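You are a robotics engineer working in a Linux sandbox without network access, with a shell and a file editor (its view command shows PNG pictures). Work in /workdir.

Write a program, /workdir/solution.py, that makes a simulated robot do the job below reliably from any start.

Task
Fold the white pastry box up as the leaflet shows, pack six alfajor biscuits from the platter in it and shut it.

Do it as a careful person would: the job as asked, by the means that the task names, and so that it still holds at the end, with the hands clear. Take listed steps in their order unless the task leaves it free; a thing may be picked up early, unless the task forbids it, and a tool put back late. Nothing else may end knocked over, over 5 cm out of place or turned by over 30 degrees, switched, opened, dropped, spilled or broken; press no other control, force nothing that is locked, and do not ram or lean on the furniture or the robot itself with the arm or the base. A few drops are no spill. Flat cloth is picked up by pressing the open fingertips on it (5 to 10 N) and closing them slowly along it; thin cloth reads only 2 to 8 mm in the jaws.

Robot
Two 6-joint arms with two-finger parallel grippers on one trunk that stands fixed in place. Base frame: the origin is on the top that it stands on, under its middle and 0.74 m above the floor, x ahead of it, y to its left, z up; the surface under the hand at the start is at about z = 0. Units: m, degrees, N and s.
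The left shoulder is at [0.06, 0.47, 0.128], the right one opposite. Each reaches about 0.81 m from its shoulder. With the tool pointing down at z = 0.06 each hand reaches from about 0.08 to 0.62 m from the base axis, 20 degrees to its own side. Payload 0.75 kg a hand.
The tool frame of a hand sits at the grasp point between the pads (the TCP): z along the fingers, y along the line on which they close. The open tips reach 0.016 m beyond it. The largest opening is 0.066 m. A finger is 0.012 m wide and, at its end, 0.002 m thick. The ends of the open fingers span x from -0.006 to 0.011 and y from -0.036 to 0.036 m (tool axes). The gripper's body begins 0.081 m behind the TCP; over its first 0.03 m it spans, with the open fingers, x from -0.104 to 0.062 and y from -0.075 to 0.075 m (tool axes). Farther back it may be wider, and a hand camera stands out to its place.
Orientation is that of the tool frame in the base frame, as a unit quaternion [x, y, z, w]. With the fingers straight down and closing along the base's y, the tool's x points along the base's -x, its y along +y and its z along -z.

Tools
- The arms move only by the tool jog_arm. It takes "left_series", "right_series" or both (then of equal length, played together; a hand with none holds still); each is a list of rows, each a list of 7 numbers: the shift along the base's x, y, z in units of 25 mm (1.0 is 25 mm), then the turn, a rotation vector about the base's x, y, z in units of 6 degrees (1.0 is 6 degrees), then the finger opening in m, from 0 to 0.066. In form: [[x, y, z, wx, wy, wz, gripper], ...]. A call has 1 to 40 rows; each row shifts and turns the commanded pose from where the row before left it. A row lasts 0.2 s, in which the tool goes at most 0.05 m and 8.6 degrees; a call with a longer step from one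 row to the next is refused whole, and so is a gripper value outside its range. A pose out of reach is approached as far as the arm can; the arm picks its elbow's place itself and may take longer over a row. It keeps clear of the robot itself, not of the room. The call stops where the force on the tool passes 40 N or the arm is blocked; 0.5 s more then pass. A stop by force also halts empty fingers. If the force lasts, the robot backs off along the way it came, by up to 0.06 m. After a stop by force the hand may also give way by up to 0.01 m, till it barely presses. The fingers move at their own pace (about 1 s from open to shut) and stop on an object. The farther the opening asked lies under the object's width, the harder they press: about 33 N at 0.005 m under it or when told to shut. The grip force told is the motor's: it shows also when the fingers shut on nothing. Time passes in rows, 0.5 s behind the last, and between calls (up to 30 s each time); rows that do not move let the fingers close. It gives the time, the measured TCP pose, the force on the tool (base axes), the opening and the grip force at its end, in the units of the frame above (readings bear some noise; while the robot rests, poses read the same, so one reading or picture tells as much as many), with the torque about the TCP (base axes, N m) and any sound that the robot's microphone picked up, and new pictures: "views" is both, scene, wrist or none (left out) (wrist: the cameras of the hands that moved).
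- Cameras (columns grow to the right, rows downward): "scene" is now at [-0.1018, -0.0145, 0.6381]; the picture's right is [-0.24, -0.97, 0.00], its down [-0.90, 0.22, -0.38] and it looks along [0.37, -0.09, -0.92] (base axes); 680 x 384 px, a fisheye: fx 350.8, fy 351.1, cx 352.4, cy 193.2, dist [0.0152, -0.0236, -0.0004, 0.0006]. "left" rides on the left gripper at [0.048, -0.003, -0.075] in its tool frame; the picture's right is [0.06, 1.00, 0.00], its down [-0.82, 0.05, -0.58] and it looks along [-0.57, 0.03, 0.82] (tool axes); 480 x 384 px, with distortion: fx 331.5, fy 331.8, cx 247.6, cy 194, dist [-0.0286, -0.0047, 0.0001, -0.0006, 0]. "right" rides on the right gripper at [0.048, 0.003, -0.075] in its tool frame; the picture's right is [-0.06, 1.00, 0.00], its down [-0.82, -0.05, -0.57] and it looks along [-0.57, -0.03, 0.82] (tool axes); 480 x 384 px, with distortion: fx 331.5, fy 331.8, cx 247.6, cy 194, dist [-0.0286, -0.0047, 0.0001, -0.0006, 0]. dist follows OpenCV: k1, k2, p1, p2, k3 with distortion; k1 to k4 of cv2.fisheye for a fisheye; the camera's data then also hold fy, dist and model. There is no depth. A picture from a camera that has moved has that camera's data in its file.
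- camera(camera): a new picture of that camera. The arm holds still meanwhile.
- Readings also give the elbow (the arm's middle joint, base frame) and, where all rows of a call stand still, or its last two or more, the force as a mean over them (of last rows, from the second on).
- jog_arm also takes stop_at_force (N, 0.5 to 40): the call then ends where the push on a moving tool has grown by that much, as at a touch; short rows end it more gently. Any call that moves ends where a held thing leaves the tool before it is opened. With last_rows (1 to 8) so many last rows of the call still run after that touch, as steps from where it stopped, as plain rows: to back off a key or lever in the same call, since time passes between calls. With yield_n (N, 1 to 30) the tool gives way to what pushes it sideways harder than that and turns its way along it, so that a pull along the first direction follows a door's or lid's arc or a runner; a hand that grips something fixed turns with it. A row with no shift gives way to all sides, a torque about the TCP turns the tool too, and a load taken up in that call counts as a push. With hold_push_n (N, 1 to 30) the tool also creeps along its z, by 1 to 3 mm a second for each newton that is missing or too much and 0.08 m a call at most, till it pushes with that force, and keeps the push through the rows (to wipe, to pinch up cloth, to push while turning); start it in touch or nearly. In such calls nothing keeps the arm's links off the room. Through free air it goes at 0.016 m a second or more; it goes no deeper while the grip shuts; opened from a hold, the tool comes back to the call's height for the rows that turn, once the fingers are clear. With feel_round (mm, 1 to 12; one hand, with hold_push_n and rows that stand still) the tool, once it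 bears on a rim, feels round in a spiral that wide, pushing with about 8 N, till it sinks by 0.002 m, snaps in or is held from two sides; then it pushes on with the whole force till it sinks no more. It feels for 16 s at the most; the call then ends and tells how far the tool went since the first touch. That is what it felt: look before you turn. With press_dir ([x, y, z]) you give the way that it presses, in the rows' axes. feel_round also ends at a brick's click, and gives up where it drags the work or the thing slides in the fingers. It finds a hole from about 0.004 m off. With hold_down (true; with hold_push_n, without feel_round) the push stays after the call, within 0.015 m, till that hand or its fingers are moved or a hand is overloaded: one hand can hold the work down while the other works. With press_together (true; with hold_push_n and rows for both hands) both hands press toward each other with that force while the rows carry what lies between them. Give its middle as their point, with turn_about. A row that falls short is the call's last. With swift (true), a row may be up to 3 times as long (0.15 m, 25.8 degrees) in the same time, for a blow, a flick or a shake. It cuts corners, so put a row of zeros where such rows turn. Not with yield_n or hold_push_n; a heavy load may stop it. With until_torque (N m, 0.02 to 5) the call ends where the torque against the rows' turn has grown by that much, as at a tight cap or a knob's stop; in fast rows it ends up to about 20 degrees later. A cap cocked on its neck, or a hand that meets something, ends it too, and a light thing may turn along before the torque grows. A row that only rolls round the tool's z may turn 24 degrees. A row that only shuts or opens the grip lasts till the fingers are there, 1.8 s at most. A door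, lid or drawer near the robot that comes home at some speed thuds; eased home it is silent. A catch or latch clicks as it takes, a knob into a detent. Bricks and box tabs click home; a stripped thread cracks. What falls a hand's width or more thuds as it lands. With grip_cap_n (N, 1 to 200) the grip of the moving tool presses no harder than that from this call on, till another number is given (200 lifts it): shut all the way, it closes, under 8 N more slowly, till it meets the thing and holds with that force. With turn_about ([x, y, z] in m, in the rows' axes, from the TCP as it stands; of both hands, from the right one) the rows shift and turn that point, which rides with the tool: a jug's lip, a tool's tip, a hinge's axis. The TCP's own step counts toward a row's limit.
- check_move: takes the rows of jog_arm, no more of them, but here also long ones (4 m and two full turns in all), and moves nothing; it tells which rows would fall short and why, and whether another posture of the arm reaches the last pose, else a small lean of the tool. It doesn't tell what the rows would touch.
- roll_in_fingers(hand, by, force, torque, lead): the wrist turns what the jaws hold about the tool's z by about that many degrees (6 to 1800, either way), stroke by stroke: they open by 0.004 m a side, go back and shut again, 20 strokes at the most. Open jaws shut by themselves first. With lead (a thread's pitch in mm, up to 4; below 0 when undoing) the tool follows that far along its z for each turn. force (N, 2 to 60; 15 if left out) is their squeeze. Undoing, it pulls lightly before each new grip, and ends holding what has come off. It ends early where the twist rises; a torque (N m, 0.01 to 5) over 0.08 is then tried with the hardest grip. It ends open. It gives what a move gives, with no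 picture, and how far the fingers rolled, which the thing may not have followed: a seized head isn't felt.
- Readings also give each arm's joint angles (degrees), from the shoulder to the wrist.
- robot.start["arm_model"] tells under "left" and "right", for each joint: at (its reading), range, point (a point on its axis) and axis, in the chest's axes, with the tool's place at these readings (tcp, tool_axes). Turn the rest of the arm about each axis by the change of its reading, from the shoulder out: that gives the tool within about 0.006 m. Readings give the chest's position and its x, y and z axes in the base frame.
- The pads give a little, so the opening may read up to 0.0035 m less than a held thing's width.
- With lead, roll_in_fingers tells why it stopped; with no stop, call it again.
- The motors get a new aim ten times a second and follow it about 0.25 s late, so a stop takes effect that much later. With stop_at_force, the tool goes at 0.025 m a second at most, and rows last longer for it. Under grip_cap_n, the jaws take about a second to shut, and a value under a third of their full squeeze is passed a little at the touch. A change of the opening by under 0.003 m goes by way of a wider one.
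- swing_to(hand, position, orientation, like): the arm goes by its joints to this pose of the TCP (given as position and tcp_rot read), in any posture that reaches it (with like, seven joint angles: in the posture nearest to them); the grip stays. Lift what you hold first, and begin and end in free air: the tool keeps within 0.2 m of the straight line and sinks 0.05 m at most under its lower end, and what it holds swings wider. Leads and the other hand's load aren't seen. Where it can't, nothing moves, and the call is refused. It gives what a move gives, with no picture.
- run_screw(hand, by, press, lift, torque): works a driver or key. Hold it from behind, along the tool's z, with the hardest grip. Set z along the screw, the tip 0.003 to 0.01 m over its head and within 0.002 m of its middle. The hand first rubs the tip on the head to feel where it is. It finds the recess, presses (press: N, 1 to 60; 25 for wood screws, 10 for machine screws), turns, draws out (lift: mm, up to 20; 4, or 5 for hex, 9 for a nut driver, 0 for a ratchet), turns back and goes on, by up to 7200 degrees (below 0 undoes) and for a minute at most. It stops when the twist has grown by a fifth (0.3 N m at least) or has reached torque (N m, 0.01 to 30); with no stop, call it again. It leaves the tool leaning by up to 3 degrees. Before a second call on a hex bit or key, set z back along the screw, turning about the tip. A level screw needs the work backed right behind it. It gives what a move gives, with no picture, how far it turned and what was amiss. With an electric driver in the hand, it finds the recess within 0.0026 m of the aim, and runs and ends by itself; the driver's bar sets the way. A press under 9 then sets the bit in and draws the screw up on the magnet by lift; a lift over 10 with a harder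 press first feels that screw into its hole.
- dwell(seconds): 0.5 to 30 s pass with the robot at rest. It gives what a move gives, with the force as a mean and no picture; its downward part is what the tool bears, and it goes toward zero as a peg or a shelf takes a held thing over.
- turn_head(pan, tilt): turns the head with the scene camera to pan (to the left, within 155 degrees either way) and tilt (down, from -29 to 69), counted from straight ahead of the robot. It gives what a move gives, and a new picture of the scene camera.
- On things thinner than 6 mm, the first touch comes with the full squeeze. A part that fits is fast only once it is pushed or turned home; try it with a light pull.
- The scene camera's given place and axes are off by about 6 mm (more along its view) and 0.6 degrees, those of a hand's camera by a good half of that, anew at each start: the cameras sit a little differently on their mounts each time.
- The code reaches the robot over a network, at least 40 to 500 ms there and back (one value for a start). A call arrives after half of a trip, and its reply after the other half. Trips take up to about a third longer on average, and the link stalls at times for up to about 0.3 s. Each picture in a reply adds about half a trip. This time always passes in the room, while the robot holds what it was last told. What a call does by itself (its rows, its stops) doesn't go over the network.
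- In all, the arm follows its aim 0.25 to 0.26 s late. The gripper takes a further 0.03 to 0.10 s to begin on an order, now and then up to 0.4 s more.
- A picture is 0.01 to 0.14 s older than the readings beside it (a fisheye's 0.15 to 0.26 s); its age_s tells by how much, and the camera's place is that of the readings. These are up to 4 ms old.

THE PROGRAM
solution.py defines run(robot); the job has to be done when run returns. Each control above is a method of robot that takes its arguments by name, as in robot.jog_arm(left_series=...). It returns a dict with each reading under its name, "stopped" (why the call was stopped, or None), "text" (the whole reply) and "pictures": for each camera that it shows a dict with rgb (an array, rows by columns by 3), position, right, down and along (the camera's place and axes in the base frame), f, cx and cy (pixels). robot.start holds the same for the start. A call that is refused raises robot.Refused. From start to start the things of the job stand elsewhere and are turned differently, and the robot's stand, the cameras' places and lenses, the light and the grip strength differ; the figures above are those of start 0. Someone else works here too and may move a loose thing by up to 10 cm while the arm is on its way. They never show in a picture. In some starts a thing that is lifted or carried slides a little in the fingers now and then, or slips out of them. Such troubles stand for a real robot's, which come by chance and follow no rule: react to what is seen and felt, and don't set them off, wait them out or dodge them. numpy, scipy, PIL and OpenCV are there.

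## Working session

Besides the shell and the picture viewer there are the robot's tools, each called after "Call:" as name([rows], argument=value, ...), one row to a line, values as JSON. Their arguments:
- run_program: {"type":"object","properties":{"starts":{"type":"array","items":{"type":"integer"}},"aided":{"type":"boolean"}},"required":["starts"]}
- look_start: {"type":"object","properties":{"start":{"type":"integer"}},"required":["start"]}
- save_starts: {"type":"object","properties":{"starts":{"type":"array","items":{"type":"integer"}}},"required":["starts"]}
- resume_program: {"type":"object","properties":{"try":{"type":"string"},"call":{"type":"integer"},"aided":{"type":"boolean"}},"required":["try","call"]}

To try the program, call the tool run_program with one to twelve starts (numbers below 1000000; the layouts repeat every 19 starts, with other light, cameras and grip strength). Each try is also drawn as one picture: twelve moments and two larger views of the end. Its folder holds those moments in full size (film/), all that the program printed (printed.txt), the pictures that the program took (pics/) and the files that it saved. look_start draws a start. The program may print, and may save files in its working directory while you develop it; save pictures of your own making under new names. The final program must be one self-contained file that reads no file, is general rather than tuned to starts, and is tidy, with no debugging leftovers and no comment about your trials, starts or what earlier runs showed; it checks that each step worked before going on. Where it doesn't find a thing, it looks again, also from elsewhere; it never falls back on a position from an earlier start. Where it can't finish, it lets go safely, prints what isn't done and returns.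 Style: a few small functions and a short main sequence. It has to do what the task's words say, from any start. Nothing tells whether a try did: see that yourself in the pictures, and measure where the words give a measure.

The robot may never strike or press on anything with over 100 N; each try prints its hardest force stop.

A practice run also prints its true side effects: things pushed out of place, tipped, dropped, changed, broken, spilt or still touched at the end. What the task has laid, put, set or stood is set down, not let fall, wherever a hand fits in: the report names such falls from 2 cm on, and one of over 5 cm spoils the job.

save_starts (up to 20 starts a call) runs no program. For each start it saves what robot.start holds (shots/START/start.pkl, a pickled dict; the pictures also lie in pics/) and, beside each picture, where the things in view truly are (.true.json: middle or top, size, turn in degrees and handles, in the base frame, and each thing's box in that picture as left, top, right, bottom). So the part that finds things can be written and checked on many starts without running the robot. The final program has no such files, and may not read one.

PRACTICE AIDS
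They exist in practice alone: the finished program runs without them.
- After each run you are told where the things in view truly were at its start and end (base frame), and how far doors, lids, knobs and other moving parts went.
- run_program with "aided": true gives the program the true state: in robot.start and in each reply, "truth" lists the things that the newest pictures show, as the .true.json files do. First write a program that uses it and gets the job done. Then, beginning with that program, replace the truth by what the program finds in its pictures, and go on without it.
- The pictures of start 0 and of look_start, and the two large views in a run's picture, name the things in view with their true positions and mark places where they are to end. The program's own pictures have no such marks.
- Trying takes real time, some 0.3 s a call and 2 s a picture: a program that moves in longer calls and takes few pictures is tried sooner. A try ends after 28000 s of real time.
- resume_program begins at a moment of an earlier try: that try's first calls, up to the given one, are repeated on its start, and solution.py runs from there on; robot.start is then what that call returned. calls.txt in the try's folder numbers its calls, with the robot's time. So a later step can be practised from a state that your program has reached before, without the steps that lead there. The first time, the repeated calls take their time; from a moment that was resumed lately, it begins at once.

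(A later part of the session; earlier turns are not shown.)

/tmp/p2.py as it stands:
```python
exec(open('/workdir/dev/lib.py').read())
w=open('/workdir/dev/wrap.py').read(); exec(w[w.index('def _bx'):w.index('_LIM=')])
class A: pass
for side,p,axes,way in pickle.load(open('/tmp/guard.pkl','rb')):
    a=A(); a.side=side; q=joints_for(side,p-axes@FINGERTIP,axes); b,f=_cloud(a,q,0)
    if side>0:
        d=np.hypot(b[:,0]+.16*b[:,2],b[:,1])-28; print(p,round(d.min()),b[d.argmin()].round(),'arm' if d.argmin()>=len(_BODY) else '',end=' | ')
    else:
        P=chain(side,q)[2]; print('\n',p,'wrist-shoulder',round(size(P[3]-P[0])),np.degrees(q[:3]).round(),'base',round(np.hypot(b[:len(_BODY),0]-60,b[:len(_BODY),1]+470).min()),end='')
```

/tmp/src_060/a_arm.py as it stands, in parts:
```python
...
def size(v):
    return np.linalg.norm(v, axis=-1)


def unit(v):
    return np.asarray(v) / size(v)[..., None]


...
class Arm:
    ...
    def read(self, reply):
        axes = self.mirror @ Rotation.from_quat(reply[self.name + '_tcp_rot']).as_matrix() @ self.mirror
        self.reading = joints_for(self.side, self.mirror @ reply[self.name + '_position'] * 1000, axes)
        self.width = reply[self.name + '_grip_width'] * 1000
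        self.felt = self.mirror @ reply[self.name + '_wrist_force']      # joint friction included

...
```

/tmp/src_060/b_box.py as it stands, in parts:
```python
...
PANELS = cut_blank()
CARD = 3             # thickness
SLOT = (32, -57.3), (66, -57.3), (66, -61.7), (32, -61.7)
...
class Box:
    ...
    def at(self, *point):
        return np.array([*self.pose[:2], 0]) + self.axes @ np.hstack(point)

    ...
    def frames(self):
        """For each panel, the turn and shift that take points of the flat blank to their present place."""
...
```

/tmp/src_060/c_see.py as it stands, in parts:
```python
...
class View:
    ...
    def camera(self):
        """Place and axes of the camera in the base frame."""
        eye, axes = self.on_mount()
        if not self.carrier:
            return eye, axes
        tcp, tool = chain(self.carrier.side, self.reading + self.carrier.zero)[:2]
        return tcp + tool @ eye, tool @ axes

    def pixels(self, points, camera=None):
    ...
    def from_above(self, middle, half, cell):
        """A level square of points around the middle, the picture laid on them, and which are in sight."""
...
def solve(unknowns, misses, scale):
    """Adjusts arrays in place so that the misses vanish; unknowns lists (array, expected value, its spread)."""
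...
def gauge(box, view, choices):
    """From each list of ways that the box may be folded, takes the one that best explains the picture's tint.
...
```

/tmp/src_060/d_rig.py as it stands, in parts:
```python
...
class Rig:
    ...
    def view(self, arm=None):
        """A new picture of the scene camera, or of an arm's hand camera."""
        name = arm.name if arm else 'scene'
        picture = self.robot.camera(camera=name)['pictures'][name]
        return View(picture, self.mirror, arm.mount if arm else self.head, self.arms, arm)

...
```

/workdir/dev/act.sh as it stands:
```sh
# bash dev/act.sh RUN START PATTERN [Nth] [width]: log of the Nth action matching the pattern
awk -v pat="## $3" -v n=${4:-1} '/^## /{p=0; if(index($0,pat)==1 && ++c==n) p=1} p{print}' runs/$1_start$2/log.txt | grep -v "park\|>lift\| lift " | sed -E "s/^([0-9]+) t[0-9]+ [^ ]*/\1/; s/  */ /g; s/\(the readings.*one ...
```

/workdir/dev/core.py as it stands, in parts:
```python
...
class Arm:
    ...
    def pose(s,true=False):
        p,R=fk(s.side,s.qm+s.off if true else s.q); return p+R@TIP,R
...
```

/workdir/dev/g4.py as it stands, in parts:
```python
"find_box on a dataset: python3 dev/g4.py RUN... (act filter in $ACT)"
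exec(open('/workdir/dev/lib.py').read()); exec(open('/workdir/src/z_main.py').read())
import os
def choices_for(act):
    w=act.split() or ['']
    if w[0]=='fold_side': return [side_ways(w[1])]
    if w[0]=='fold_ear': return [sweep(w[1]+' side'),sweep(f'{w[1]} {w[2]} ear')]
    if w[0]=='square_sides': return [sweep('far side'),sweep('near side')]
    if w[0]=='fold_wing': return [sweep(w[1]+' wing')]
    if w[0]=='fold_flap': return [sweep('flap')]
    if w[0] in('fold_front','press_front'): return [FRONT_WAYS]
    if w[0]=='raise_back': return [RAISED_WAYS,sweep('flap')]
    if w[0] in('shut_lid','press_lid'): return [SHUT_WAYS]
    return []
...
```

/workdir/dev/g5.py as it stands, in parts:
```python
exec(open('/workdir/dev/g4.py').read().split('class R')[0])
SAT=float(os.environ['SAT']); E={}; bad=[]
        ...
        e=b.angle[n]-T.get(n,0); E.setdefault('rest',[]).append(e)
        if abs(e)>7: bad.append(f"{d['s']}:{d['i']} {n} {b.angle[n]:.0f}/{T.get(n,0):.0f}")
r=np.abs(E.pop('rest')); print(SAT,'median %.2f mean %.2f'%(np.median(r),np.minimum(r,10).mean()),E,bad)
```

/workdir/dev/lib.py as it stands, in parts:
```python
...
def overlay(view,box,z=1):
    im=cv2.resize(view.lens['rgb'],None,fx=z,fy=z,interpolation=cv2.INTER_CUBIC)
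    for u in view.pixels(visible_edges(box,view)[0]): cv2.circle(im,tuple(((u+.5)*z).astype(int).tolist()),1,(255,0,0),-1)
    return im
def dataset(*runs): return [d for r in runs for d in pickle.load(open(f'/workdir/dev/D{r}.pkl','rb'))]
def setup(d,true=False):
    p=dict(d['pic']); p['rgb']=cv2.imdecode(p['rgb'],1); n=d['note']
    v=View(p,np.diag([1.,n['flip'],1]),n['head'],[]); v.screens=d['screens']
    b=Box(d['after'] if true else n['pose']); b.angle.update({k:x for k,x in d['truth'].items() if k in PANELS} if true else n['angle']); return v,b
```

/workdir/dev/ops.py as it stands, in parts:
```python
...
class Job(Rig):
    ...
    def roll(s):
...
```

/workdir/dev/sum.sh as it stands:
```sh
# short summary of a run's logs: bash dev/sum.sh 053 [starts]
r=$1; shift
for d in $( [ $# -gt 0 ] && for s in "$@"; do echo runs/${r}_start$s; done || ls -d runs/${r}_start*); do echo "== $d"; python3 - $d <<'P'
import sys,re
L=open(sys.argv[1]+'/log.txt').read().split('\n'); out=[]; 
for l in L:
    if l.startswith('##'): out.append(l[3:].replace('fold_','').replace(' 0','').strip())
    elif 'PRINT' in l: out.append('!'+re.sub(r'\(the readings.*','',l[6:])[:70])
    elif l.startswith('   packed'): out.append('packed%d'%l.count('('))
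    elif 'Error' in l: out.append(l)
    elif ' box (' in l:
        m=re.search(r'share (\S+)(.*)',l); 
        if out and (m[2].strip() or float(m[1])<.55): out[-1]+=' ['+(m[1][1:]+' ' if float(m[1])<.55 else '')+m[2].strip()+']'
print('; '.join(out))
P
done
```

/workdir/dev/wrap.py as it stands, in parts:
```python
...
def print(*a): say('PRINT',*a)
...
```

```bash
cd /workdir; python3 dev/ds.py 60; cat > dev/t6.py <<'E'
exec(open('/workdir/dev/lib.py').read())
ims=[]
for d in dataset(60):
    if (d['s'],d['act']) in ((32,'fold_ear near back 0'),(23,'fold_ear near back 0')):
        v,b=setup(d); b.pose[:]=d['after']; b.angle.update({k:x for k,x in d['truth'].items() if k in PANELS}); print(d['s'],d['i'],{k:round(x) for k,x in b.angle.items() if abs(x)>2})
        c=v.pixels(b.at(70,60,20)).astype(int); z=5
        for im in (cv2.resize(v.lens['rgb'],None,fx=z,fy=z,interpolation=cv2.INTER_CUBIC),overlay(v,b,z)): ims.append(im[z*(c[1]-40):z*(c[1]+40),z*(c[0]-45):z*(c[0]+45)])
        print([ (a,int(gauge(b,v,[[{'near back ear':a}]]))) for a in range(0,112,6)])
cv2.imwrite('/workdir/view/a.png',np.vstack([np.hstack(ims[:2]),np.hstack(ims[2:])])[...,::-1])
E
python3 dev/t6.py; bash dev/sum.sh 060 23 | cut -c1-420
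```

```text
60 298
23 153 {'far side': 81, 'far front ear': -32, 'far back ear': 89, 'near side': 77, 'near front ear': -20, 'near back ear': 89}
[(0, 1656), (6, 1667), (12, 1671), (18, 1677), (24, 1703), (30, 1713), (36, 1716), (42, 1730), (48, 1730), (54, 1722), (60, 1713), (66, 1703), (72, 1699), (78, 1655), (84, 1662), (90, 1716), (96, 1691), (102, 1694), (108, 1697)]
32 139 {'far side': 79, 'far front ear': -24, 'far back ear': 87, 'near side': 80, 'near front ear': -27, 'near back ear': 88}
[(0, 970), (6, 1007), (12, 1058), (18, 1085), (24, 1139), (30, 1197), (36, 1228), (42, 1224), (48, 1239), (54, 1233), (60, 1226), (66, 1219), (72, 1204), (78, 1178), (84, 1246), (90, 1256), (96, 1217), (102, 1145), (108, 1139)]
== runs/060_start23
drag; drag; drag; side far [FS 81/84 FFE -28/-32 FBE -28/-32]; carry; side near [NS 9/0 NFE 0/0 NBE 0/0]; side near 1 [NS 81/82 NFE -28/-20 NBE -28/-20]; ear far back [FS 87/81 FBE 90/89]; ear near back [NS 78/77 NBE 48/89]; ear near back 1 [NS 78/77 NBE 93/93]; ear far front [FS 78/72 FFE 87/86]; ear near front [NS 66/73 NFE 90/88]; square_sides [FS 90/85 NS 84/82]; front [FW 90/90 WT 80/78 IW 99/101]; press_front [
```

View /workdir/view/a.png

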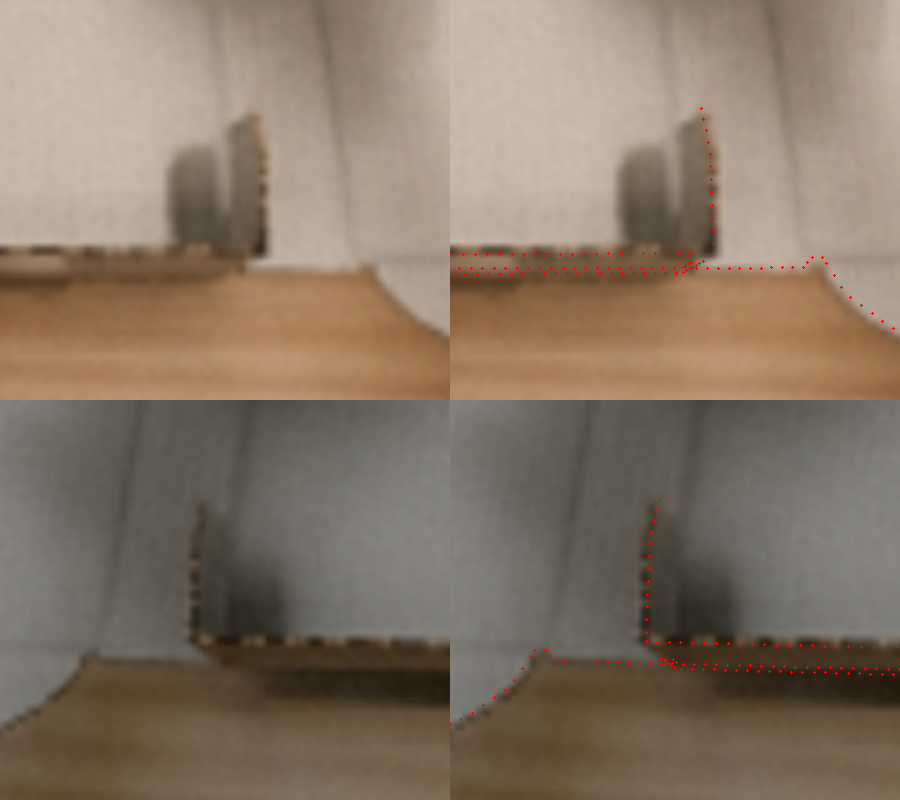

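```bash
cd /workdir; cat > dev/g6.py <<'E'
"gauge errors and margins: python3 dev/g6.py RUN... (act filter in $ACT, code patch in $PATCH)"
exec(open('/workdir/dev/lib.py').read()); exec(open('/workdir/src/z_main.py').read())
import os
src=open('/workdir/dev/g4.py').read(); exec(src[src.index('def choices_for'):src.index('class R')])
if os.environ.get('PATCH'): exec(open(os.environ['PATCH']).read())
R={}
for d in dataset(*map(int,sys.argv[1:])):
    w=d['act'].split()
    if not w or not any(a in d['act'] for a in os.environ['ACT'].split()): continue
    v,b=setup(d); b.pose[:]=d['after']; ch=choices_for(d['act']); gauge(b,v,ch); tag=f"{d['s']}:{d['i']}"
    for k in {k for c in ch for k in c[0]}:
        R.setdefault((w[0],k),[]).append((round(b.angle[k]-d['truth'].get(k,0)),tag,round(d['truth'].get(k,0))))
    if w[0]=='fold_ear':
        k=f'{w[1]} {w[2]} ear'; S={a:gauge(b,v,[[{k:a}]]) for a in range(-45,112,3)}
        if d['truth'][k]>75: R.setdefault(('margin',k),[]).append((round(max(x for a,x in S.items() if a>=70)-max(x for a,x in S.items() if a<70)),tag,0))
for k,r in sorted(R.items()):
    r.sort(); print(*k,len(r),'med',r[len(r)//2][0],'low',*[f'{e}@{t}' for e,t,_ in r[:4]],'high',*[f'{e}@{t}' for e,t,_ in r[-3:]])
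E
cat > dev/p1.py <<'E'
def silhouette(box, eye, corner, cell, count):
    def cells(points):
        rays = points - eye
        return np.int32(8 / cell * ((eye - rays * eye[2] / rays[:, 2:])[:, :2] - corner[:2])[:, ::-1])
    image = np.zeros((count, count, 3), np.uint8)
    faces = [(False, 0, 0, np.array([box.at(sign * x, y, 2) for x, y in SLOT])) for sign in (-1, 1)]
    for (axes, shift), (_, outline) in zip(box.frames().values(), PANELS.values()):
        points = shift + outline @ axes[:, :2].T + CARD / 2 * axes[:, 2]
        lit = (points[0] - eye) @ axes[:, 2] < 0 or axes[2, 2] < -.3
        order = 2 * points[:, 2].mean() - size(points.mean(0) - eye)
        faces.append((axes[2, 2] < .95, order, (255, 0) if lit else (0, 255), points))
    for raised, _, colour, points in sorted(faces, key=lambda face: face[:2]):
        cv2.fillPoly(image, [cells(points)], colour, cv2.LINE_AA, 3)
        for a, b in zip(points[1:], np.roll(points, -1, 0)[1:]) if raised else ():
            inward = points.mean(0) - a
            if unit(inward - unit(b - a) * (inward @ unit(b - a))) @ unit(a - eye) > FACING:
                cv2.polylines(image, [cells(np.array([a, b]))], False, (0, 0, 255), 1, cv2.LINE_AA, 3)
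    return np.float32(image) / 255
FACING=float(os.environ.get('FC',0))
E
export OMP_NUM_THREADS=1; (ACT="fold_ear" python3 dev/g6.py 53 56 60 > /tmp/o1 &  ACT="fold_ear" PATCH=dev/p1.py python3 dev/g6.py 53 56 60 > /tmp/o2; wait); cat /tmp/o1; echo; cat /tmp/o2
```

```text
fold_ear far back ear 35 med 1 low -2@10:113 -2@12:155 -1@0:125 -1@1:118 high 4@17:153 4@17:158 12@37:126
fold_ear far front ear 30 med 2 low -1@25:137 -1@9:160 0@0:144 0@15:152 high 4@16:205 4@35:151 5@13:154
fold_ear far side 65 med 3 low -1@14:112 1@11:120 1@34:136 1@6:134 high 6@7:147 8@9:160 9@22:141
fold_ear near back ear 36 med 0 low -54@32:189 -53@32:179 -52@32:169 -50@32:159 high 3@26:159 4@10:123 17@0:135
fold_ear near front ear 30 med 3 low -2@16:231 1@12:185 2@10:143 2@13:156 high 5@20:147 5@6:162 7@22:150
fold_ear near side 66 med 0 low -10@10:143 -9@12:185 -9@14:142 -7@23:182 high 2@26:178 2@35:160 3@34:147
margin far back ear 30 med 146 low 40@22:122 56@12:155 59@18:149 60@37:126 high 204@35:132 208@14:112 234@6:134
margin far front ear 29 med 140 low 45@13:146 84@12:175 88@22:141 95@37:146 high 210@6:153 212@18:168 224@14:133
margin near back ear 36 med 20 low -30@32:149 -29@32:159 -26@32:179 -22@32:189 high 42@14:122 42@18:159 60@6:144
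margin near front ear 29 med 78 low 19@9:169 22@0:153 29@12:185 42@11:151 high 114@8:146 117@35:160 175@14:142

fold_ear far back ear 35 med 1 low -2@12:155 -1@0:125 -1@13:134 -1@1:118 high 4@17:148 4@17:153 4@17:158
fold_ear far front ear 30 med 2 low -2@8:137 -1@25:137 -1@9:160 0@0:144 high 4@35:151 5@13:154 6@16:165
fold_ear far side 65 med 3 low -1@14:112 1@11:120 1@26:149 1@34:136 high 6@23:172 8@9:160 9@22:141
fold_ear near back ear 36 med 1 low -53@32:179 -50@32:159 -47@32:149 -2@13:137 high 4@10:123 4@4:182 5@0:135
fold_ear near front ear 30 med 3 low -2@16:231 0@23:182 1@12:185 1@35:160 high 5@6:162 6@21:154 7@22:150
fold_ear near side 66 med 0 low -10@10:143 -9@8:146 -4@21:135 -3@18:159 high 2@0:153 2@23:182 2@26:178
margin far back ear 30 med 155 low 51@22:122 52@37:126 56@12:155 70@0:125 high 230@26:149 236@9:140 256@6:134
margin far front ear 29 med 139 low 49@13:146 85@12:175 89@22:141 97@4:191 high 212@14:133 229@18:168 236@26:168
margin near back ear 36 med 43 low -5@32:159 -3@32:149 -2@32:179 5@23:153 high 88@14:122 99@6:144 104@18:159
margin near front ear 29 med 70 low 4@6:162 9@9:169 23@23:182 27@11:151 high 117@13:164 118@8:146 158@14:142
```

```bash
cd /workdir; cat dev/p1.py > dev/p2.py; cat >> dev/p2.py <<'E'
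MIX=np.array(eval(os.environ['MIX'])).T
def gauge(box, view, choices):
    def detail(image):
        return (image - cv2.blur(image, (11, 11))).reshape(shown.size, -1) * shown.reshape(-1, 1)
    def score(angles):
        box.angle.update(angles)
        faces = detail(cv2.blur(silhouette(box, view.camera()[0], grid[0, 0], cell, len(grid)), (3, 3)))
        fit = faces.T @ evidence
        return np.vdot(fit, np.linalg.solve(faces.T @ faces + np.eye(3), fit))
    cell = 1.3
    grid, top, shown = view.from_above(box.at(0, 50, 0), 260, cell)
    evidence = np.float32(np.tanh(detail(np.log(top) @ MIX) / .1))
    for ways in choices:
        box.angle.update(max(ways, key=score))
    return score({})
E
export OMP_NUM_THREADS=1; r(){ ACT="fold_ear" PATCH=dev/p2.py MIX="$1" FC=$2 python3 dev/g6.py 53 56 60 | grep "margin\|near side" | sed 's/ high.*//' > /tmp/o$3; }; (r "[[-1,0,1]]" .25 1 & r "[[-1,.3,1]]" 0.15 2; wait;  r "[[-1,0,1],[0,.5,0]]" .15 3 & r "[[-1,.6,1]]" 0.15 4; wait); for i in 1 2 3 4; do cat /tmp/o$i; echo; done
```

```text
Still running in the background as job /tmp/bash_jobs.1000/5f55dc218455 (pid 13448).
```

```bash
cd /workdir; bash dev/act.sh 060 22 fold_flap 1 150 | tail -9; bash dev/act.sh 060 27 fold_flap 1 150 | tail -5; bash dev/act.sh 060 21 fold_flap 1 150 | head -6; bash dev/act.sh 060 22 "fold_side near" 1 150 | head -7;  bash dev/act.sh 060 24 fold_flap 1 150 | tail -5
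```

```text
240 K(265 -289 37) e(-1.2 0.1 -2.2) f(6 4 -5) g30 | 
241 K(268 -315 4) e(0.0 -0.2 0.2) f(2 0 4) g0 | 
242 K(266 -302 3) e(3.0 -6.5 -1.5) f(-4 -19 7) g0 | 
243 K(262 -267 35) e(3.2 4.6 8.5) f(-8 -7 15) g0 | F=90 B(237 -22 187)
244 K(262 -263 35) e(2.9 6.9 7.8) f(-7 -6 15) g0 | F=100
245 K(266 -269 44) e(0.0 0.0 0.0) f(-2 -5 6) g0 stopped in row 5 (right hand): FORCE at 55 N  | F=82
PRINT fold flap: stopped in row 5 (right hand): FORCE at 55 N 
246 F(251 -150 50) e(1.6 -4.0 13.9) f(6 -16 -3) g0 K(268 -299 90) e(1.9 2.2 0.6) f(1 1 -7) g0 | F=50 B(237 -18 187)
249 box (235 -19 186) moved (-1.1 7.5 0.2) err (-2.1 -0.6 -1.0) share 0.54 F 51/50
294 K(260 -261 35) e(2.4 9.0 7.5) f(-9 -4 17) g0 | F=101
295 K(264 -262 43) e(0.0 0.0 0.0) f(-2 -5 6) g0 stopped in row 5 (right hand): FORCE at 54 N  | F=86
PRINT fold flap: stopped in row 5 (right hand): FORCE at 54 N 
296 F(245 -149 51) e(2.8 -5.1 12.5) f(6 -16 -1) g0 K(266 -292 89) e(2.2 3.0 0.2) f(0 1 -8) g0 | F=51 B(231 -20 187)
299 box (233 -17 186) moved (-1.5 7.5 0.3) err (1.9 3.4 -0.5) share 0.58 F 51/51
## fold_flap 0
252 F(252 -178 10) e(1.8 -4.1 -5.0) f(2 -2 7) g0 | 
253 F(252 -178 3) e(1.2 -2.8 1.4) f(7 -20 18) g0 | 
254 F(252 -178 3) e(1.1 -2.7 1.3) f(2 -8 22) g0 | 
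255 F(252 -178 3) e(1.1 -2.5 1.2) f(-2 1 24) g0 | 
256 K(265 -295 10) e(1.2 -0.0 1.7) f(1 1 6) g30 | 
## fold_side near 0
87 F(286 -117 10) e(1.3 -3.5 -3.0) f(2 -4 4) g30 | 
88 F(286 -117 3) e(1.6 -3.3 3.1) f(10 -20 20) g30 | 
89 F(286 -117 3) e(1.6 -3.2 3.1) f(5 -9 21) g30 | 
90 F(286 -117 3) e(1.5 -3.1 3.1) f(6 -13 26) g30 | 
91 K(128 -137 14) e(-1.4 0.6 0.8) f(0 3 5) g66 | 
92 K(128 -137 7) e(-0.2 -0.5 0.7) f(-3 0 19) g66 | 
245 K(267 -323 3) e(-0.4 -4.8 -1.1) f(-8 -13 4) g0 | F=16
246 K(263 -288 35) e(0.3 0.6 1.3) f(1 -5 -6) g0 | F=93
247 K(262 -283 35) e(-0.2 1.4 0.8) f(-6 -6 2) g0 | F=102
248 K(265 -311 19) e(-0.6 0.6 0.9) f(1 0 5) g0 | F=56
251 box (233 -47 187) moved (-1.0 0.6 0.4) err (4.1 -0.7 -0.2) share 0.66 F 54/50
```

```bash
cd /workdir; for s in 21 35; do awk '/## fill_beds/{p=1} p' runs/060_start$s/log.txt | grep -B5 -A6 "PRINT fill beds: the biscuit is not in" | grep -v "park\|lift" | sed -E 's/ t[0-9]+ [^ ]*//; s/ e\([^)]*\)//g; s/  */ /g' | cut -c1-130 | head -13; echo; done
```

```text
350 F(185 12 66) f(-1 1 -7) g46 | B(223 -22 187) b(274 10 12) b(169 -4 12)
351 F(158 219 46) f(-1 -1 5) g66 | 
353 F(159 222 14) f(1 -1 4) g58 | 
354 F(159 222 14) f(-1 -2 4) g40 | 
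356 F(236 -44 32) f(2 -3 4) g0 | b(168 173 17)
PRINT fill beds: the biscuit is not in the fingers
357 F(229 -35 85) f(0 2 -6) g0 K(280 -370 205) f(1 -1 -6) g40 | 
360 box (227 -16 187) moved (-5.7 1.2 0.6) err (3.9 5.6 -0.6) share 0.43
361 F(189 2 134) f(-6 11 -3) g66 | 
 packed (-52 27) (51 25) (-55 -23) (50 -21)
## fill_beds 0
363 F(171 173 46) f(1 -1 4) g66 | 
365 F(173 175 14) f(0 -1 5) g58 | 

## fill_beds 0
354 F(293 152 46) f(1 -3 5) g66 | 
356 F(294 153 14) f(0 -2 8) g58 | 
357 F(294 153 14) f(-1 1 4) g40 | 
359 F(232 -56 31) f(2 -3 4) g1 | 
PRINT fill beds: the biscuit is not in the fingers
360 F(225 -47 85) f(0 1 -6) g1 K(280 -370 205) f(2 -1 -7) g40 | 
363 box (229 -29 185) moved (0.0 0.1 -0.0) err (5.3 0.0 -1.4) share 0.55
364 F(192 -9 134) f(-5 11 -3) g66 | 
 packed (-52 26) (47 27) (-54 -23) (52 -21)
```

```bash
cd /workdir; bash dev/act.sh 060 22 fold_flap 1 150 | sed -n '5,9p'; bash dev/act.sh 060 27 fold_flap 1 150 | sed -n '5,13p'; echo; bash dev/act.sh 060 21 fold_flap 1 150 | sed -n '7,11p'; echo; bash dev/act.sh 060 22 "fold_side near" 1 150 | sed -n '8,11p'; echo;  bash dev/act.sh 060 24 fold_flap 1 150 | sed -n '5,11p'; cat /tmp/o1 /tmp/o2
```

```text
235 F(253 -180 3) e(1.3 -2.2 1.3) f(2 -5 25) g0 | 
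236 K(266 -298 10) e(0.7 0.9 2.4) f(2 1 5) g30 | 
237 K(266 -298 3) e(-1.6 0.3 0.7) f(-2 -2 17) g30 | 
238 K(265 -291 4) e(-0.5 -1.1 0.3) f(-9 -23 13) g32 | 
239 K(264 -282 31) e(-3.7 5.8 -2.0) f(0 -1 -7) g30 | 
285 F(251 -178 3) e(-2.7 -2.4 1.1) f(5 -16 26) g0 | 
286 K(264 -296 10) e(0.6 -0.1 1.4) f(1 1 6) g30 | 
287 K(264 -296 3) e(-1.5 -0.6 0.2) f(1 0 21) g30 | 
288 K(263 -289 3) e(-0.9 0.2 0.3) f(-10 -21 17) g32 | 
289 K(262 -280 30) e(-3.5 5.1 -4.1) f(0 0 -9) g30 | 
290 K(263 -287 37) e(0.3 -0.6 -2.1) f(8 6 -4) g30 | 
291 K(265 -313 3) e(-0.6 -2.9 -1.4) f(2 1 6) g0 | 
292 K(264 -300 2) e(2.3 -4.6 -2.1) f(-5 -19 7) g0 | 
293 K(260 -265 35) e(2.6 6.4 8.5) f(-9 -7 17) g0 | F=91 B(231 -24 187)

257 K(265 -295 3) e(-1.6 0.1 1.8) f(-3 -4 18) g30 | 
258 K(265 -288 5) e(-1.5 -1.6 0.2) f(-5 -21 4) g33 | 
259 K(263 -279 32) e(-4.2 6.1 -1.8) f(0 -1 -8) g30 | F=1
260 K(264 -286 38) e(0.2 0.5 -1.4) f(7 6 -3) g30 | 
261 K(267 -312 5) e(-0.4 -0.0 0.8) f(2 1 5) g0 | 

93 K(131 -138 8) e(0.0 0.0 0.0) f(3 2 4) g66 stopped in row 4 (left hand): FORCE at 40 N  | 
PRINT fold side: stopped in row 4 (left hand): FORCE at 40 N 
94 F(287 -97 56) e(2.4 -3.2 12.6) f(6 -14 -1) g30 K(120 -138 62) e(-2.6 2.3 3.0) f(0 -1 -7) g66 | 
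97 box (241 -132 180) moved (-0.7 0.5 0.1) err (-4.0 -1.9 -0.6) share 0.74 NS 3/0 NFE 0/0 NBE 0/0

239 K(266 -319 10) e(-2.8 -0.7 -0.8) f(2 1 4) g30 | 
240 K(266 -319 3) e(-2.0 -0.9 0.8) f(-4 -3 20) g30 | 
241 K(266 -312 4) e(-1.8 -1.3 0.3) f(-4 -18 3) g32 | 
242 K(264 -302 31) e(-1.5 -1.0 0.7) f(-2 -16 1) g32 | F=41
243 K(265 -310 37) e(1.1 1.0 1.4) f(1 2 -5) g30 | F=17
244 K(268 -336 4) e(0.2 0.3 0.9) f(2 0 5) g0 | 
245 K(267 -323 3) e(-0.4 -4.8 -1.1) f(-8 -13 4) g0 | F=16
```

```bash
cd /workdir; ls; wc -l src/*.py; for f in /tmp/o1 /tmp/o2 /tmp/o3 /tmp/o4; do echo == $f; cat $f | tail -30; done; cat /tmp/bash_jobs.1000/5f55dc218455/rc
```

```text
__pycache__
dev
pics
runs
shots
solution.py
src
start0
view
  197 src/a_arm.py
  140 src/b_box.py
  257 src/c_see.py
  151 src/d_rig.py
  168 src/e_prep.py
  163 src/f_fold.py
  147 src/g_lid.py
  120 src/h_pack.py
   95 src/z_main.py
 1438 total
== /tmp/o1
== /tmp/o2
== /tmp/o3
== /tmp/o4cat: /tmp/o3: No such file or directory
cat: /tmp/o4: No such file or directory
cat: /tmp/bash_jobs.1000/5f55dc218455/rc: No such file or directory
```

```bash
cd /workdir; cat src/c_see.py; cat dev/p2.py; cat dev/g6.py
```

```text
# ---------------------------------------------------------------- seeing

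POLE = [[-.16 * z, 0, z, 46 if z == 0 else 30] for z in range(0, 500, 25)]
HAND_CAMERA, HAND_CAMERA_AXIS = np.array([48, 0, -75.]), np.array([-.574, 0, .818])     # in the tool frame
FINGER_AREAS = [[(0, 145), (152, 96), (178, 160), (95, 384), (0, 384)],
                [(480, 150), (370, 96), (338, 160), (430, 384), (480, 384)]]


class View:
    """A picture with its camera. The correction (shift and turn) is shared by all pictures of a camera."""

    def __init__(self, picture, mirror, correction, arms, carrier=None):
        self.lens, self.correction, self.carrier = picture, correction, carrier
        self.eye = mirror @ picture['position'] * 1000
        self.axes = mirror @ np.column_stack([picture['right'], picture['down'], picture['along']])
        self.rgb = cv2.GaussianBlur(picture['rgb'].astype(np.float32), (0, 0), .6) + 4
        self.pale = self.rgb[..., 2] / self.rgb[..., 0]**(0 if carrier else .5)     # card stands out from wood
        self.open = np.ones(self.pale.shape, np.float32)
        self.screens = np.array(POLE + [ball for arm in arms if arm is not carrier for ball in arm.bulk()])
        if carrier:
            self.reading = carrier.reading
            tcp, axes = chain(carrier.side, self.reading)[:2]
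            self.eye, self.axes = (self.eye - tcp) @ axes, axes.T @ self.axes
            cv2.fillPoly(self.open, np.int32(FINGER_AREAS), 0)

    def on_mount(self):
        return self.eye + self.correction[:3], turn(self.correction[3:]) @ self.axes

    def camera(self):
        """Place and axes of the camera in the base frame."""
        eye, axes = self.on_mount()
        if not self.carrier:
            return eye, axes
        tcp, tool = chain(self.carrier.side, self.reading + self.carrier.zero)[:2]
        return tcp + tool @ eye, tool @ axes

    def pixels(self, points, camera=None):
        eye, axes = camera or self.camera()
        x, y, z = np.moveaxis((points - eye) @ axes, -1, 0)
        lens, k = self.lens, self.lens['dist']
        radius = np.hypot(x, y) + 1e-9
        if lens['model'] == 'fisheye':
            angle = np.arctan2(radius, z)
            scale = angle * np.polyval([*k[3::-1], 1], angle**2) / radius
            x, y = x * scale, y * scale
        else:
            z = np.maximum(z, radius / 2)
            x, y, square = x / z, y / z, (radius / z)**2
            scale = np.polyval([k[4], k[1], k[0], 1], square) + 2 * (k[2] * y + k[3] * x)
            x, y = x * scale + k[3] * square, y * scale + k[2] * square
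        return np.stack([lens['f'] * x + lens['cx'], lens['fy'] * y + lens['cy']], -1)

    def shows(self, points):
        """Which points are in the picture and not behind the robot."""
        eye = self.camera()[0]
        rays, shown = unit(points - eye), sample(self.open, self.pixels(points), 'constant') > .99
        for *centre, radius in self.screens:
            along = rays @ (centre - eye)
            shown &= (along < 0) | (size(centre - eye)**2 - along**2 > radius**2)
        return shown

    def contrast(self, points, across, camera=None):
        """How much brighter it is one step before the points than one step beyond them, all told."""
        inner, outer = (sample(self.pale, self.pixels(points + s * across, camera)) for s in (-1, 1))
        return np.clip(np.log(inner / outer), -.5, .5).sum(-1)

    def drops(self, points, across, reach, camera=None):
        """The fall in brightness across the edge at each point, in steps from -reach to reach pixels."""
        pixels = self.pixels(points, camera)
        normals = unit(self.pixels(points + .2 * across, camera) - pixels)
        steps = np.arange(-reach - .75, reach + .76, .25)
        profile = sample(self.pale, pixels[:, None] + steps[:, None] * normals[:, None])
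        inner, outer = profile[:, :-6], profile[:, 6:]
        level = cv2.blur(profile, (17, 1))[:, 3:-3]
        return (inner - outer) / np.maximum(level, .3 * np.median(profile)), steps[3:-3], pixels, normals

    def match(self, points, across, reach, camera=None):
        """Which points have an edge within reach, where in the picture, and its normal."""
        drops, steps, pixels, normals = self.drops(points, across, reach, camera)
        best = (drops * (1 - .4 * (steps / reach)**2)).argmax(1)
        rows = np.arange(len(points))
        for _ in range(3):
            near = np.clip(best[:, None] + [-1, 0, 1], 0, len(steps) - 1)
            best = near[rows, drops[rows[:, None], near].argmax(1)]
        found = (drops[rows, best] > .1) & (abs(steps[best]) < reach)
        return found, (pixels + steps[best, None] * normals)[found], normals[found]

    def from_above(self, middle, half, cell):
        """A level square of points around the middle, the picture laid on them, and which are in sight."""
        steps = np.arange(-half, half + cell, cell)
        points = np.stack(np.meshgrid(steps, steps, 0, indexing='ij'), -1)[:, :, 0] + middle
        pixels = self.pixels(points).astype(np.float32)
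        top = cv2.remap(self.rgb, pixels, None, cv2.INTER_LINEAR, borderMode=cv2.BORDER_REPLICATE)
        return points, top, self.shows(points)


def sample(image, pixels, mode='nearest'):
    return map_coordinates(image, [pixels[..., 1], pixels[..., 0]], order=1, mode=mode)


def visible_edges(box, view):
    points, across, panels = box.edges(view.camera()[0])
    shown = view.shows(points) & view.shows(points + 6 * across)
    return points[shown], across[shown], panels[shown]


def edge_misses(box, view, reach):
    """Pairs the box's rims with edges in the picture; gives a function for their distances in pixels."""
    points, across, _ = visible_edges(box, view)
    if not len(points):
        return lambda: np.zeros(0)
    found, pixels, normals = view.match(points, across, reach)
    local = (points[found] - box.at(0, 0, 0)) @ box.axes
    return lambda: ((view.pixels(local @ box.axes.T + box.at(0, 0, 0)) - pixels) * normals).sum(1)


def finger_rims():
    """Points on the outlines of the open fingers in the tool frame, and the way from each into the finger."""
    rows = []
    for s in (-1, 1):
        for start, way, out, steps in (((6.9, 33 * s, 17), (-1, 0, 0), (0, -s, 1), (2, 3.4, 4.8, 6.2, 7.6)),
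                                       ((6.9, 35.5 * s, 17), (.235, .306 * s, -1), (1, 0, 1), (2, 4, 6, 9, 12, 15)),
                                       ((-2.7, 33 * s, 17), (-.337, .087 * s, -1), (0, -s, 0), (2, 5, 8, 12, 16, 20))):
            normal = unit(np.cross(way, start - HAND_CAMERA))
            rows += [[*start + t * np.array(way), *-normal * np.sign(normal @ out)] for t in steps]
    return np.hsplit(np.array(rows), 2)


FINGER_RIMS, INTO_FINGERS = finger_rims()


def finger_misses(view, reach, weight=1):
    """As edge_misses, for the fingers in a hand camera's picture."""
    found, pixels, normals = view.match(FINGER_RIMS, INTO_FINGERS, reach, view.on_mount())
    return lambda: np.tile(((view.pixels(FINGER_RIMS[found], view.on_mount()) - pixels) * normals).sum(1), weight)


def seek(array, spread, score):
    """Adjusts an array in place by a narrowing random search for the best score(width of the search)."""
    random = np.random.default_rng(0)
    for width in (1.3, .7, .4, .2, .1):
        trials, scores = [array.copy(), *random.normal(array, spread * width, (300, len(array)))], []
        for array[:] in trials:
            scores.append(score(width))
        array[:] = trials[np.argmax(scores)]


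def solve(unknowns, misses, scale):
    """Adjusts arrays in place so that the misses vanish; unknowns lists (array, expected value, its spread)."""
    def residuals():
        return np.concatenate([miss() for miss in misses])
    cells = [(array, i) for array, _, _ in unknowns for i in range(len(array))]
    spread = np.concatenate([spread for _, _, spread in unknowns])
    start, columns = residuals(), []
    for (array, i), nudge in zip(cells, spread * 1e-4):
        array[i] += nudge
        columns.append((residuals() - start) * 1e4)
        array[i] -= nudge
    slope, step = np.array(columns).T, np.zeros(len(cells))
    off = np.concatenate([array - expected for array, expected, _ in unknowns]) / spread
    for _ in range(4):
        weights = .4 / scale / (1 + ((start + slope @ step) / scale)**2)
        step = -np.linalg.solve(slope.T * weights @ slope + np.eye(len(cells)), slope.T * weights @ start + off)
    for (array, i), change in zip(cells, step * spread):
        array[i] += change


def edge_share(box, view, reach=2):
    """The share of the box's edges that the picture shows where they should be."""
    return (abs(edge_misses(box, view, reach)()) < reach / 2).sum() / max(40, len(visible_edges(box, view)[0]))


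def track(box, view, reaches=(6, 4, 3, 2, 2)):
    """Fits the box's pose to the picture. Gives the share of its edges that then agree."""
    for reach in reaches:
        solve([(box.pose, box.pose.copy(), [10, 10, 4])], [edge_misses(box, view, reach)], reach / 3)
    return edge_share(box, view)


def silhouette(box, eye, corner, cell, count):
    """Where on a level grid the eye sees the box's lit faces, its shaded faces and its raised edges."""
    def cells(points):
        rays = points - eye
        return np.int32(8 / cell * ((eye - rays * eye[2] / rays[:, 2:])[:, :2] - corner[:2])[:, ::-1])
    image = np.zeros((count, count, 3), np.uint8)
    faces = [(False, 0, 0, np.array([box.at(sign * x, y, 2) for x, y in SLOT])) for sign in (-1, 1)]
    for (axes, shift), (_, outline) in zip(box.frames().values(), PANELS.values()):
        points = shift + outline @ axes[:, :2].T + CARD / 2 * axes[:, 2]
        lit = (points[0] - eye) @ axes[:, 2] < 0 or axes[2, 2] < -.3
        order = 2 * points[:, 2].mean() - size(points.mean(0) - eye)
        faces.append((axes[2, 2] < .95, order, (255, 0) if lit else (0, 255), points))
    for raised, _, colour, points in sorted(faces, key=lambda face: face[:2]):
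        cv2.fillPoly(image, [cells(points)], colour, cv2.LINE_AA, 3)
        if raised:
            cv2.polylines(image, [cells(np.roll(points, -1, 0))], False, (0, 0, 255), 1, cv2.LINE_AA, 3)
    return np.float32(image) / 255


def gauge(box, view, choices):
    """From each list of ways that the box may be folded, takes the one that best explains the picture's tint.
    Gives how much of it the box then explains."""
    def detail(image):
        return (image - cv2.blur(image, (11, 11))).reshape(shown.size, -1) * shown.reshape(-1, 1)

    def score(angles):
        box.angle.update(angles)
        faces = detail(cv2.blur(silhouette(box, view.camera()[0], grid[0, 0], cell, len(grid)), (3, 3)))
        fit = faces.T @ evidence
        return np.vdot(fit, np.linalg.solve(faces.T @ faces + np.eye(3), fit))
    cell = 1.3
    grid, top, shown = view.from_above(box.at(0, 50, 0), 260, cell)
    evidence = np.tanh(detail(np.log(top[..., 2] / top[..., 0])) / .1)
    for ways in choices:
        box.angle.update(max(ways, key=score))
    return score({})


def search(box, view):
    """Tries the places where the box's silhouette best covers pale card and leaves wood around it."""
    cell, margin, guesses, fits = 4, 85, [], []
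    grid, top, shown = view.from_above([220, 0, 0], 560, cell)
    tint = np.log(top[..., 0] / top[..., 2])
    table = shown & (abs(grid[..., 0] - 170) < 190) & (abs(grid[..., 1]) < 380)
    wood = np.percentile(tint[table], 75)
    bright = np.clip(top[..., 2] / np.median(top[table & (abs(tint - wood) < .1), 2]), 0, 1)
    pale = np.clip((wood - .24 - tint) / .12, -1, 1)
    evidence = np.float32(np.where(pale > 0, pale * (2 * bright - 1), pale) * shown)
    evidence = cv2.copyMakeBorder(evidence, *[margin] * 4, cv2.BORDER_CONSTANT)
    for box.pose[2] in range(0, 360, 3):
        mask = np.float32(silhouette(box, view.camera()[0], box.pose[:2] - cell * margin, cell, 2 * margin + 1)[..., 0] > .6)
        border = cv2.dilate(mask, np.ones((9, 9))) - mask
        scores = cv2.matchTemplate(evidence, mask / mask.sum() - border / border.sum(), cv2.TM_CCORR)
        guesses.append([scores.max(), *grid.reshape(-1, 3)[scores.argmax(), :2], box.pose[2]])
    for _, *box.pose[:] in sorted(guesses)[-24:]:
        fits.append([track(box, view, (9, 6, 4, 3, 2, 2)) * gauge(box, view, ()), *box.pose])
    box.pose[:] = max(fits)[1:]


def find_biscuits(view, middle=(220, 0, 26), half=400, cell=1.5):
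    """Biscuit tops at the middle's height: rows of x, y, z and how clear a circle each is, the clearest first."""
    grid, top, shown = view.from_above(middle, half, cell)
    tint_and_light = cv2.GaussianBlur(np.log(top) @ [[-3, 0], [0, 2], [3, 0]], (0, 0), 1 / cell)
    along_x, along_y = np.gradient(tint_and_light, cell, axis=(0, 1))
    slope = along_x + 1j * along_y
    field = (slope**2).sum(-1) / (size(slope)**2 + .04**2) * shown
    steps = np.arange(-int(26 / cell), int(26 / cell) + 1) * cell
    offsets = steps[:, None] + 1j * steps
    ring, plain = np.exp(-(abs(offsets) - 18.6)**2 / 3), abs(offsets) < 14
    ring = ring / ring.sum() * np.exp(2j * np.angle(offsets))
    score = (cv2.filter2D(field.real, -1, ring.real) + cv2.filter2D(field.imag, -1, ring.imag)
             - cv2.filter2D(abs(field), -1, plain / plain.sum()))
    peaks = (score == cv2.dilate(score, np.ones(ring.shape))) & (score > .2)
    weight = np.maximum(score, 0)**6
    centres = cv2.blur(grid * weight[..., None], (3, 3))[peaks] / cv2.blur(weight, (3, 3))[peaks, None]
    return np.column_stack([centres, score[peaks]])[np.argsort(-score[peaks])]


def silhouette(box, eye, corner, cell, count):
    def cells(points):
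        rays = points - eye
        return np.int32(8 / cell * ((eye - rays * eye[2] / rays[:, 2:])[:, :2] - corner[:2])[:, ::-1])
    image = np.zeros((count, count, 3), np.uint8)
    faces = [(False, 0, 0, np.array([box.at(sign * x, y, 2) for x, y in SLOT])) for sign in (-1, 1)]
    for (axes, shift), (_, outline) in zip(box.frames().values(), PANELS.values()):
        points = shift + outline @ axes[:, :2].T + CARD / 2 * axes[:, 2]
        lit = (points[0] - eye) @ axes[:, 2] < 0 or axes[2, 2] < -.3
        order = 2 * points[:, 2].mean() - size(points.mean(0) - eye)
        faces.append((axes[2, 2] < .95, order, (255, 0) if lit else (0, 255), points))
    for raised, _, colour, points in sorted(faces, key=lambda face: face[:2]):
        cv2.fillPoly(image, [cells(points)], colour, cv2.LINE_AA, 3)
        for a, b in zip(points[1:], np.roll(points, -1, 0)[1:]) if raised else ():
            inward = points.mean(0) - a
            if unit(inward - unit(b - a) * (inward @ unit(b - a))) @ unit(a - eye) > FACING:
                cv2.polylines(image, [cells(np.array([a, b]))], False, (0, 0, 255), 1, cv2.LINE_AA, 3)
    return np.float32(image) / 255
FACING=float(os.environ.get('FC',0))
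MIX=np.array(eval(os.environ['MIX'])).T
def gauge(box, view, choices):
    def detail(image):
        return (image - cv2.blur(image, (11, 11))).reshape(shown.size, -1) * shown.reshape(-1, 1)
    def score(angles):
        box.angle.update(angles)
        faces = detail(cv2.blur(silhouette(box, view.camera()[0], grid[0, 0], cell, len(grid)), (3, 3)))
        fit = faces.T @ evidence
        return np.vdot(fit, np.linalg.solve(faces.T @ faces + np.eye(3), fit))
    cell = 1.3
    grid, top, shown = view.from_above(box.at(0, 50, 0), 260, cell)
    evidence = np.float32(np.tanh(detail(np.log(top) @ MIX) / .1))
    for ways in choices:
        box.angle.update(max(ways, key=score))
    return score({})
"gauge errors and margins: python3 dev/g6.py RUN... (act filter in $ACT, code patch in $PATCH)"
exec(open('/workdir/dev/lib.py').read()); exec(open('/workdir/src/z_main.py').read())
import os
src=open('/workdir/dev/g4.py').read(); exec(src[src.index('def choices_for'):src.index('class R')])
if os.environ.get('PATCH'): exec(open(os.environ['PATCH']).read())
R={}
for d in dataset(*map(int,sys.argv[1:])):
    w=d['act'].split()
    if not w or not any(a in d['act'] for a in os.environ['ACT'].split()): continue
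    v,b=setup(d); b.pose[:]=d['after']; ch=choices_for(d['act']); gauge(b,v,ch); tag=f"{d['s']}:{d['i']}"
    for k in {k for c in ch for k in c[0]}:
        R.setdefault((w[0],k),[]).append((round(b.angle[k]-d['truth'].get(k,0)),tag,round(d['truth'].get(k,0))))
    if w[0]=='fold_ear':
        k=f'{w[1]} {w[2]} ear'; S={a:gauge(b,v,[[{k:a}]]) for a in range(-45,112,3)}
        if d['truth'][k]>75: R.setdefault(('margin',k),[]).append((round(max(x for a,x in S.items() if a>=70)-max(x for a,x in S.items() if a<70)),tag,0))
for k,r in sorted(R.items()):
    r.sort(); print(*k,len(r),'med',r[len(r)//2][0],'low',*[f'{e}@{t}' for e,t,_ in r[:4]],'high',*[f'{e}@{t}' for e,t,_ in r[-3:]])
```

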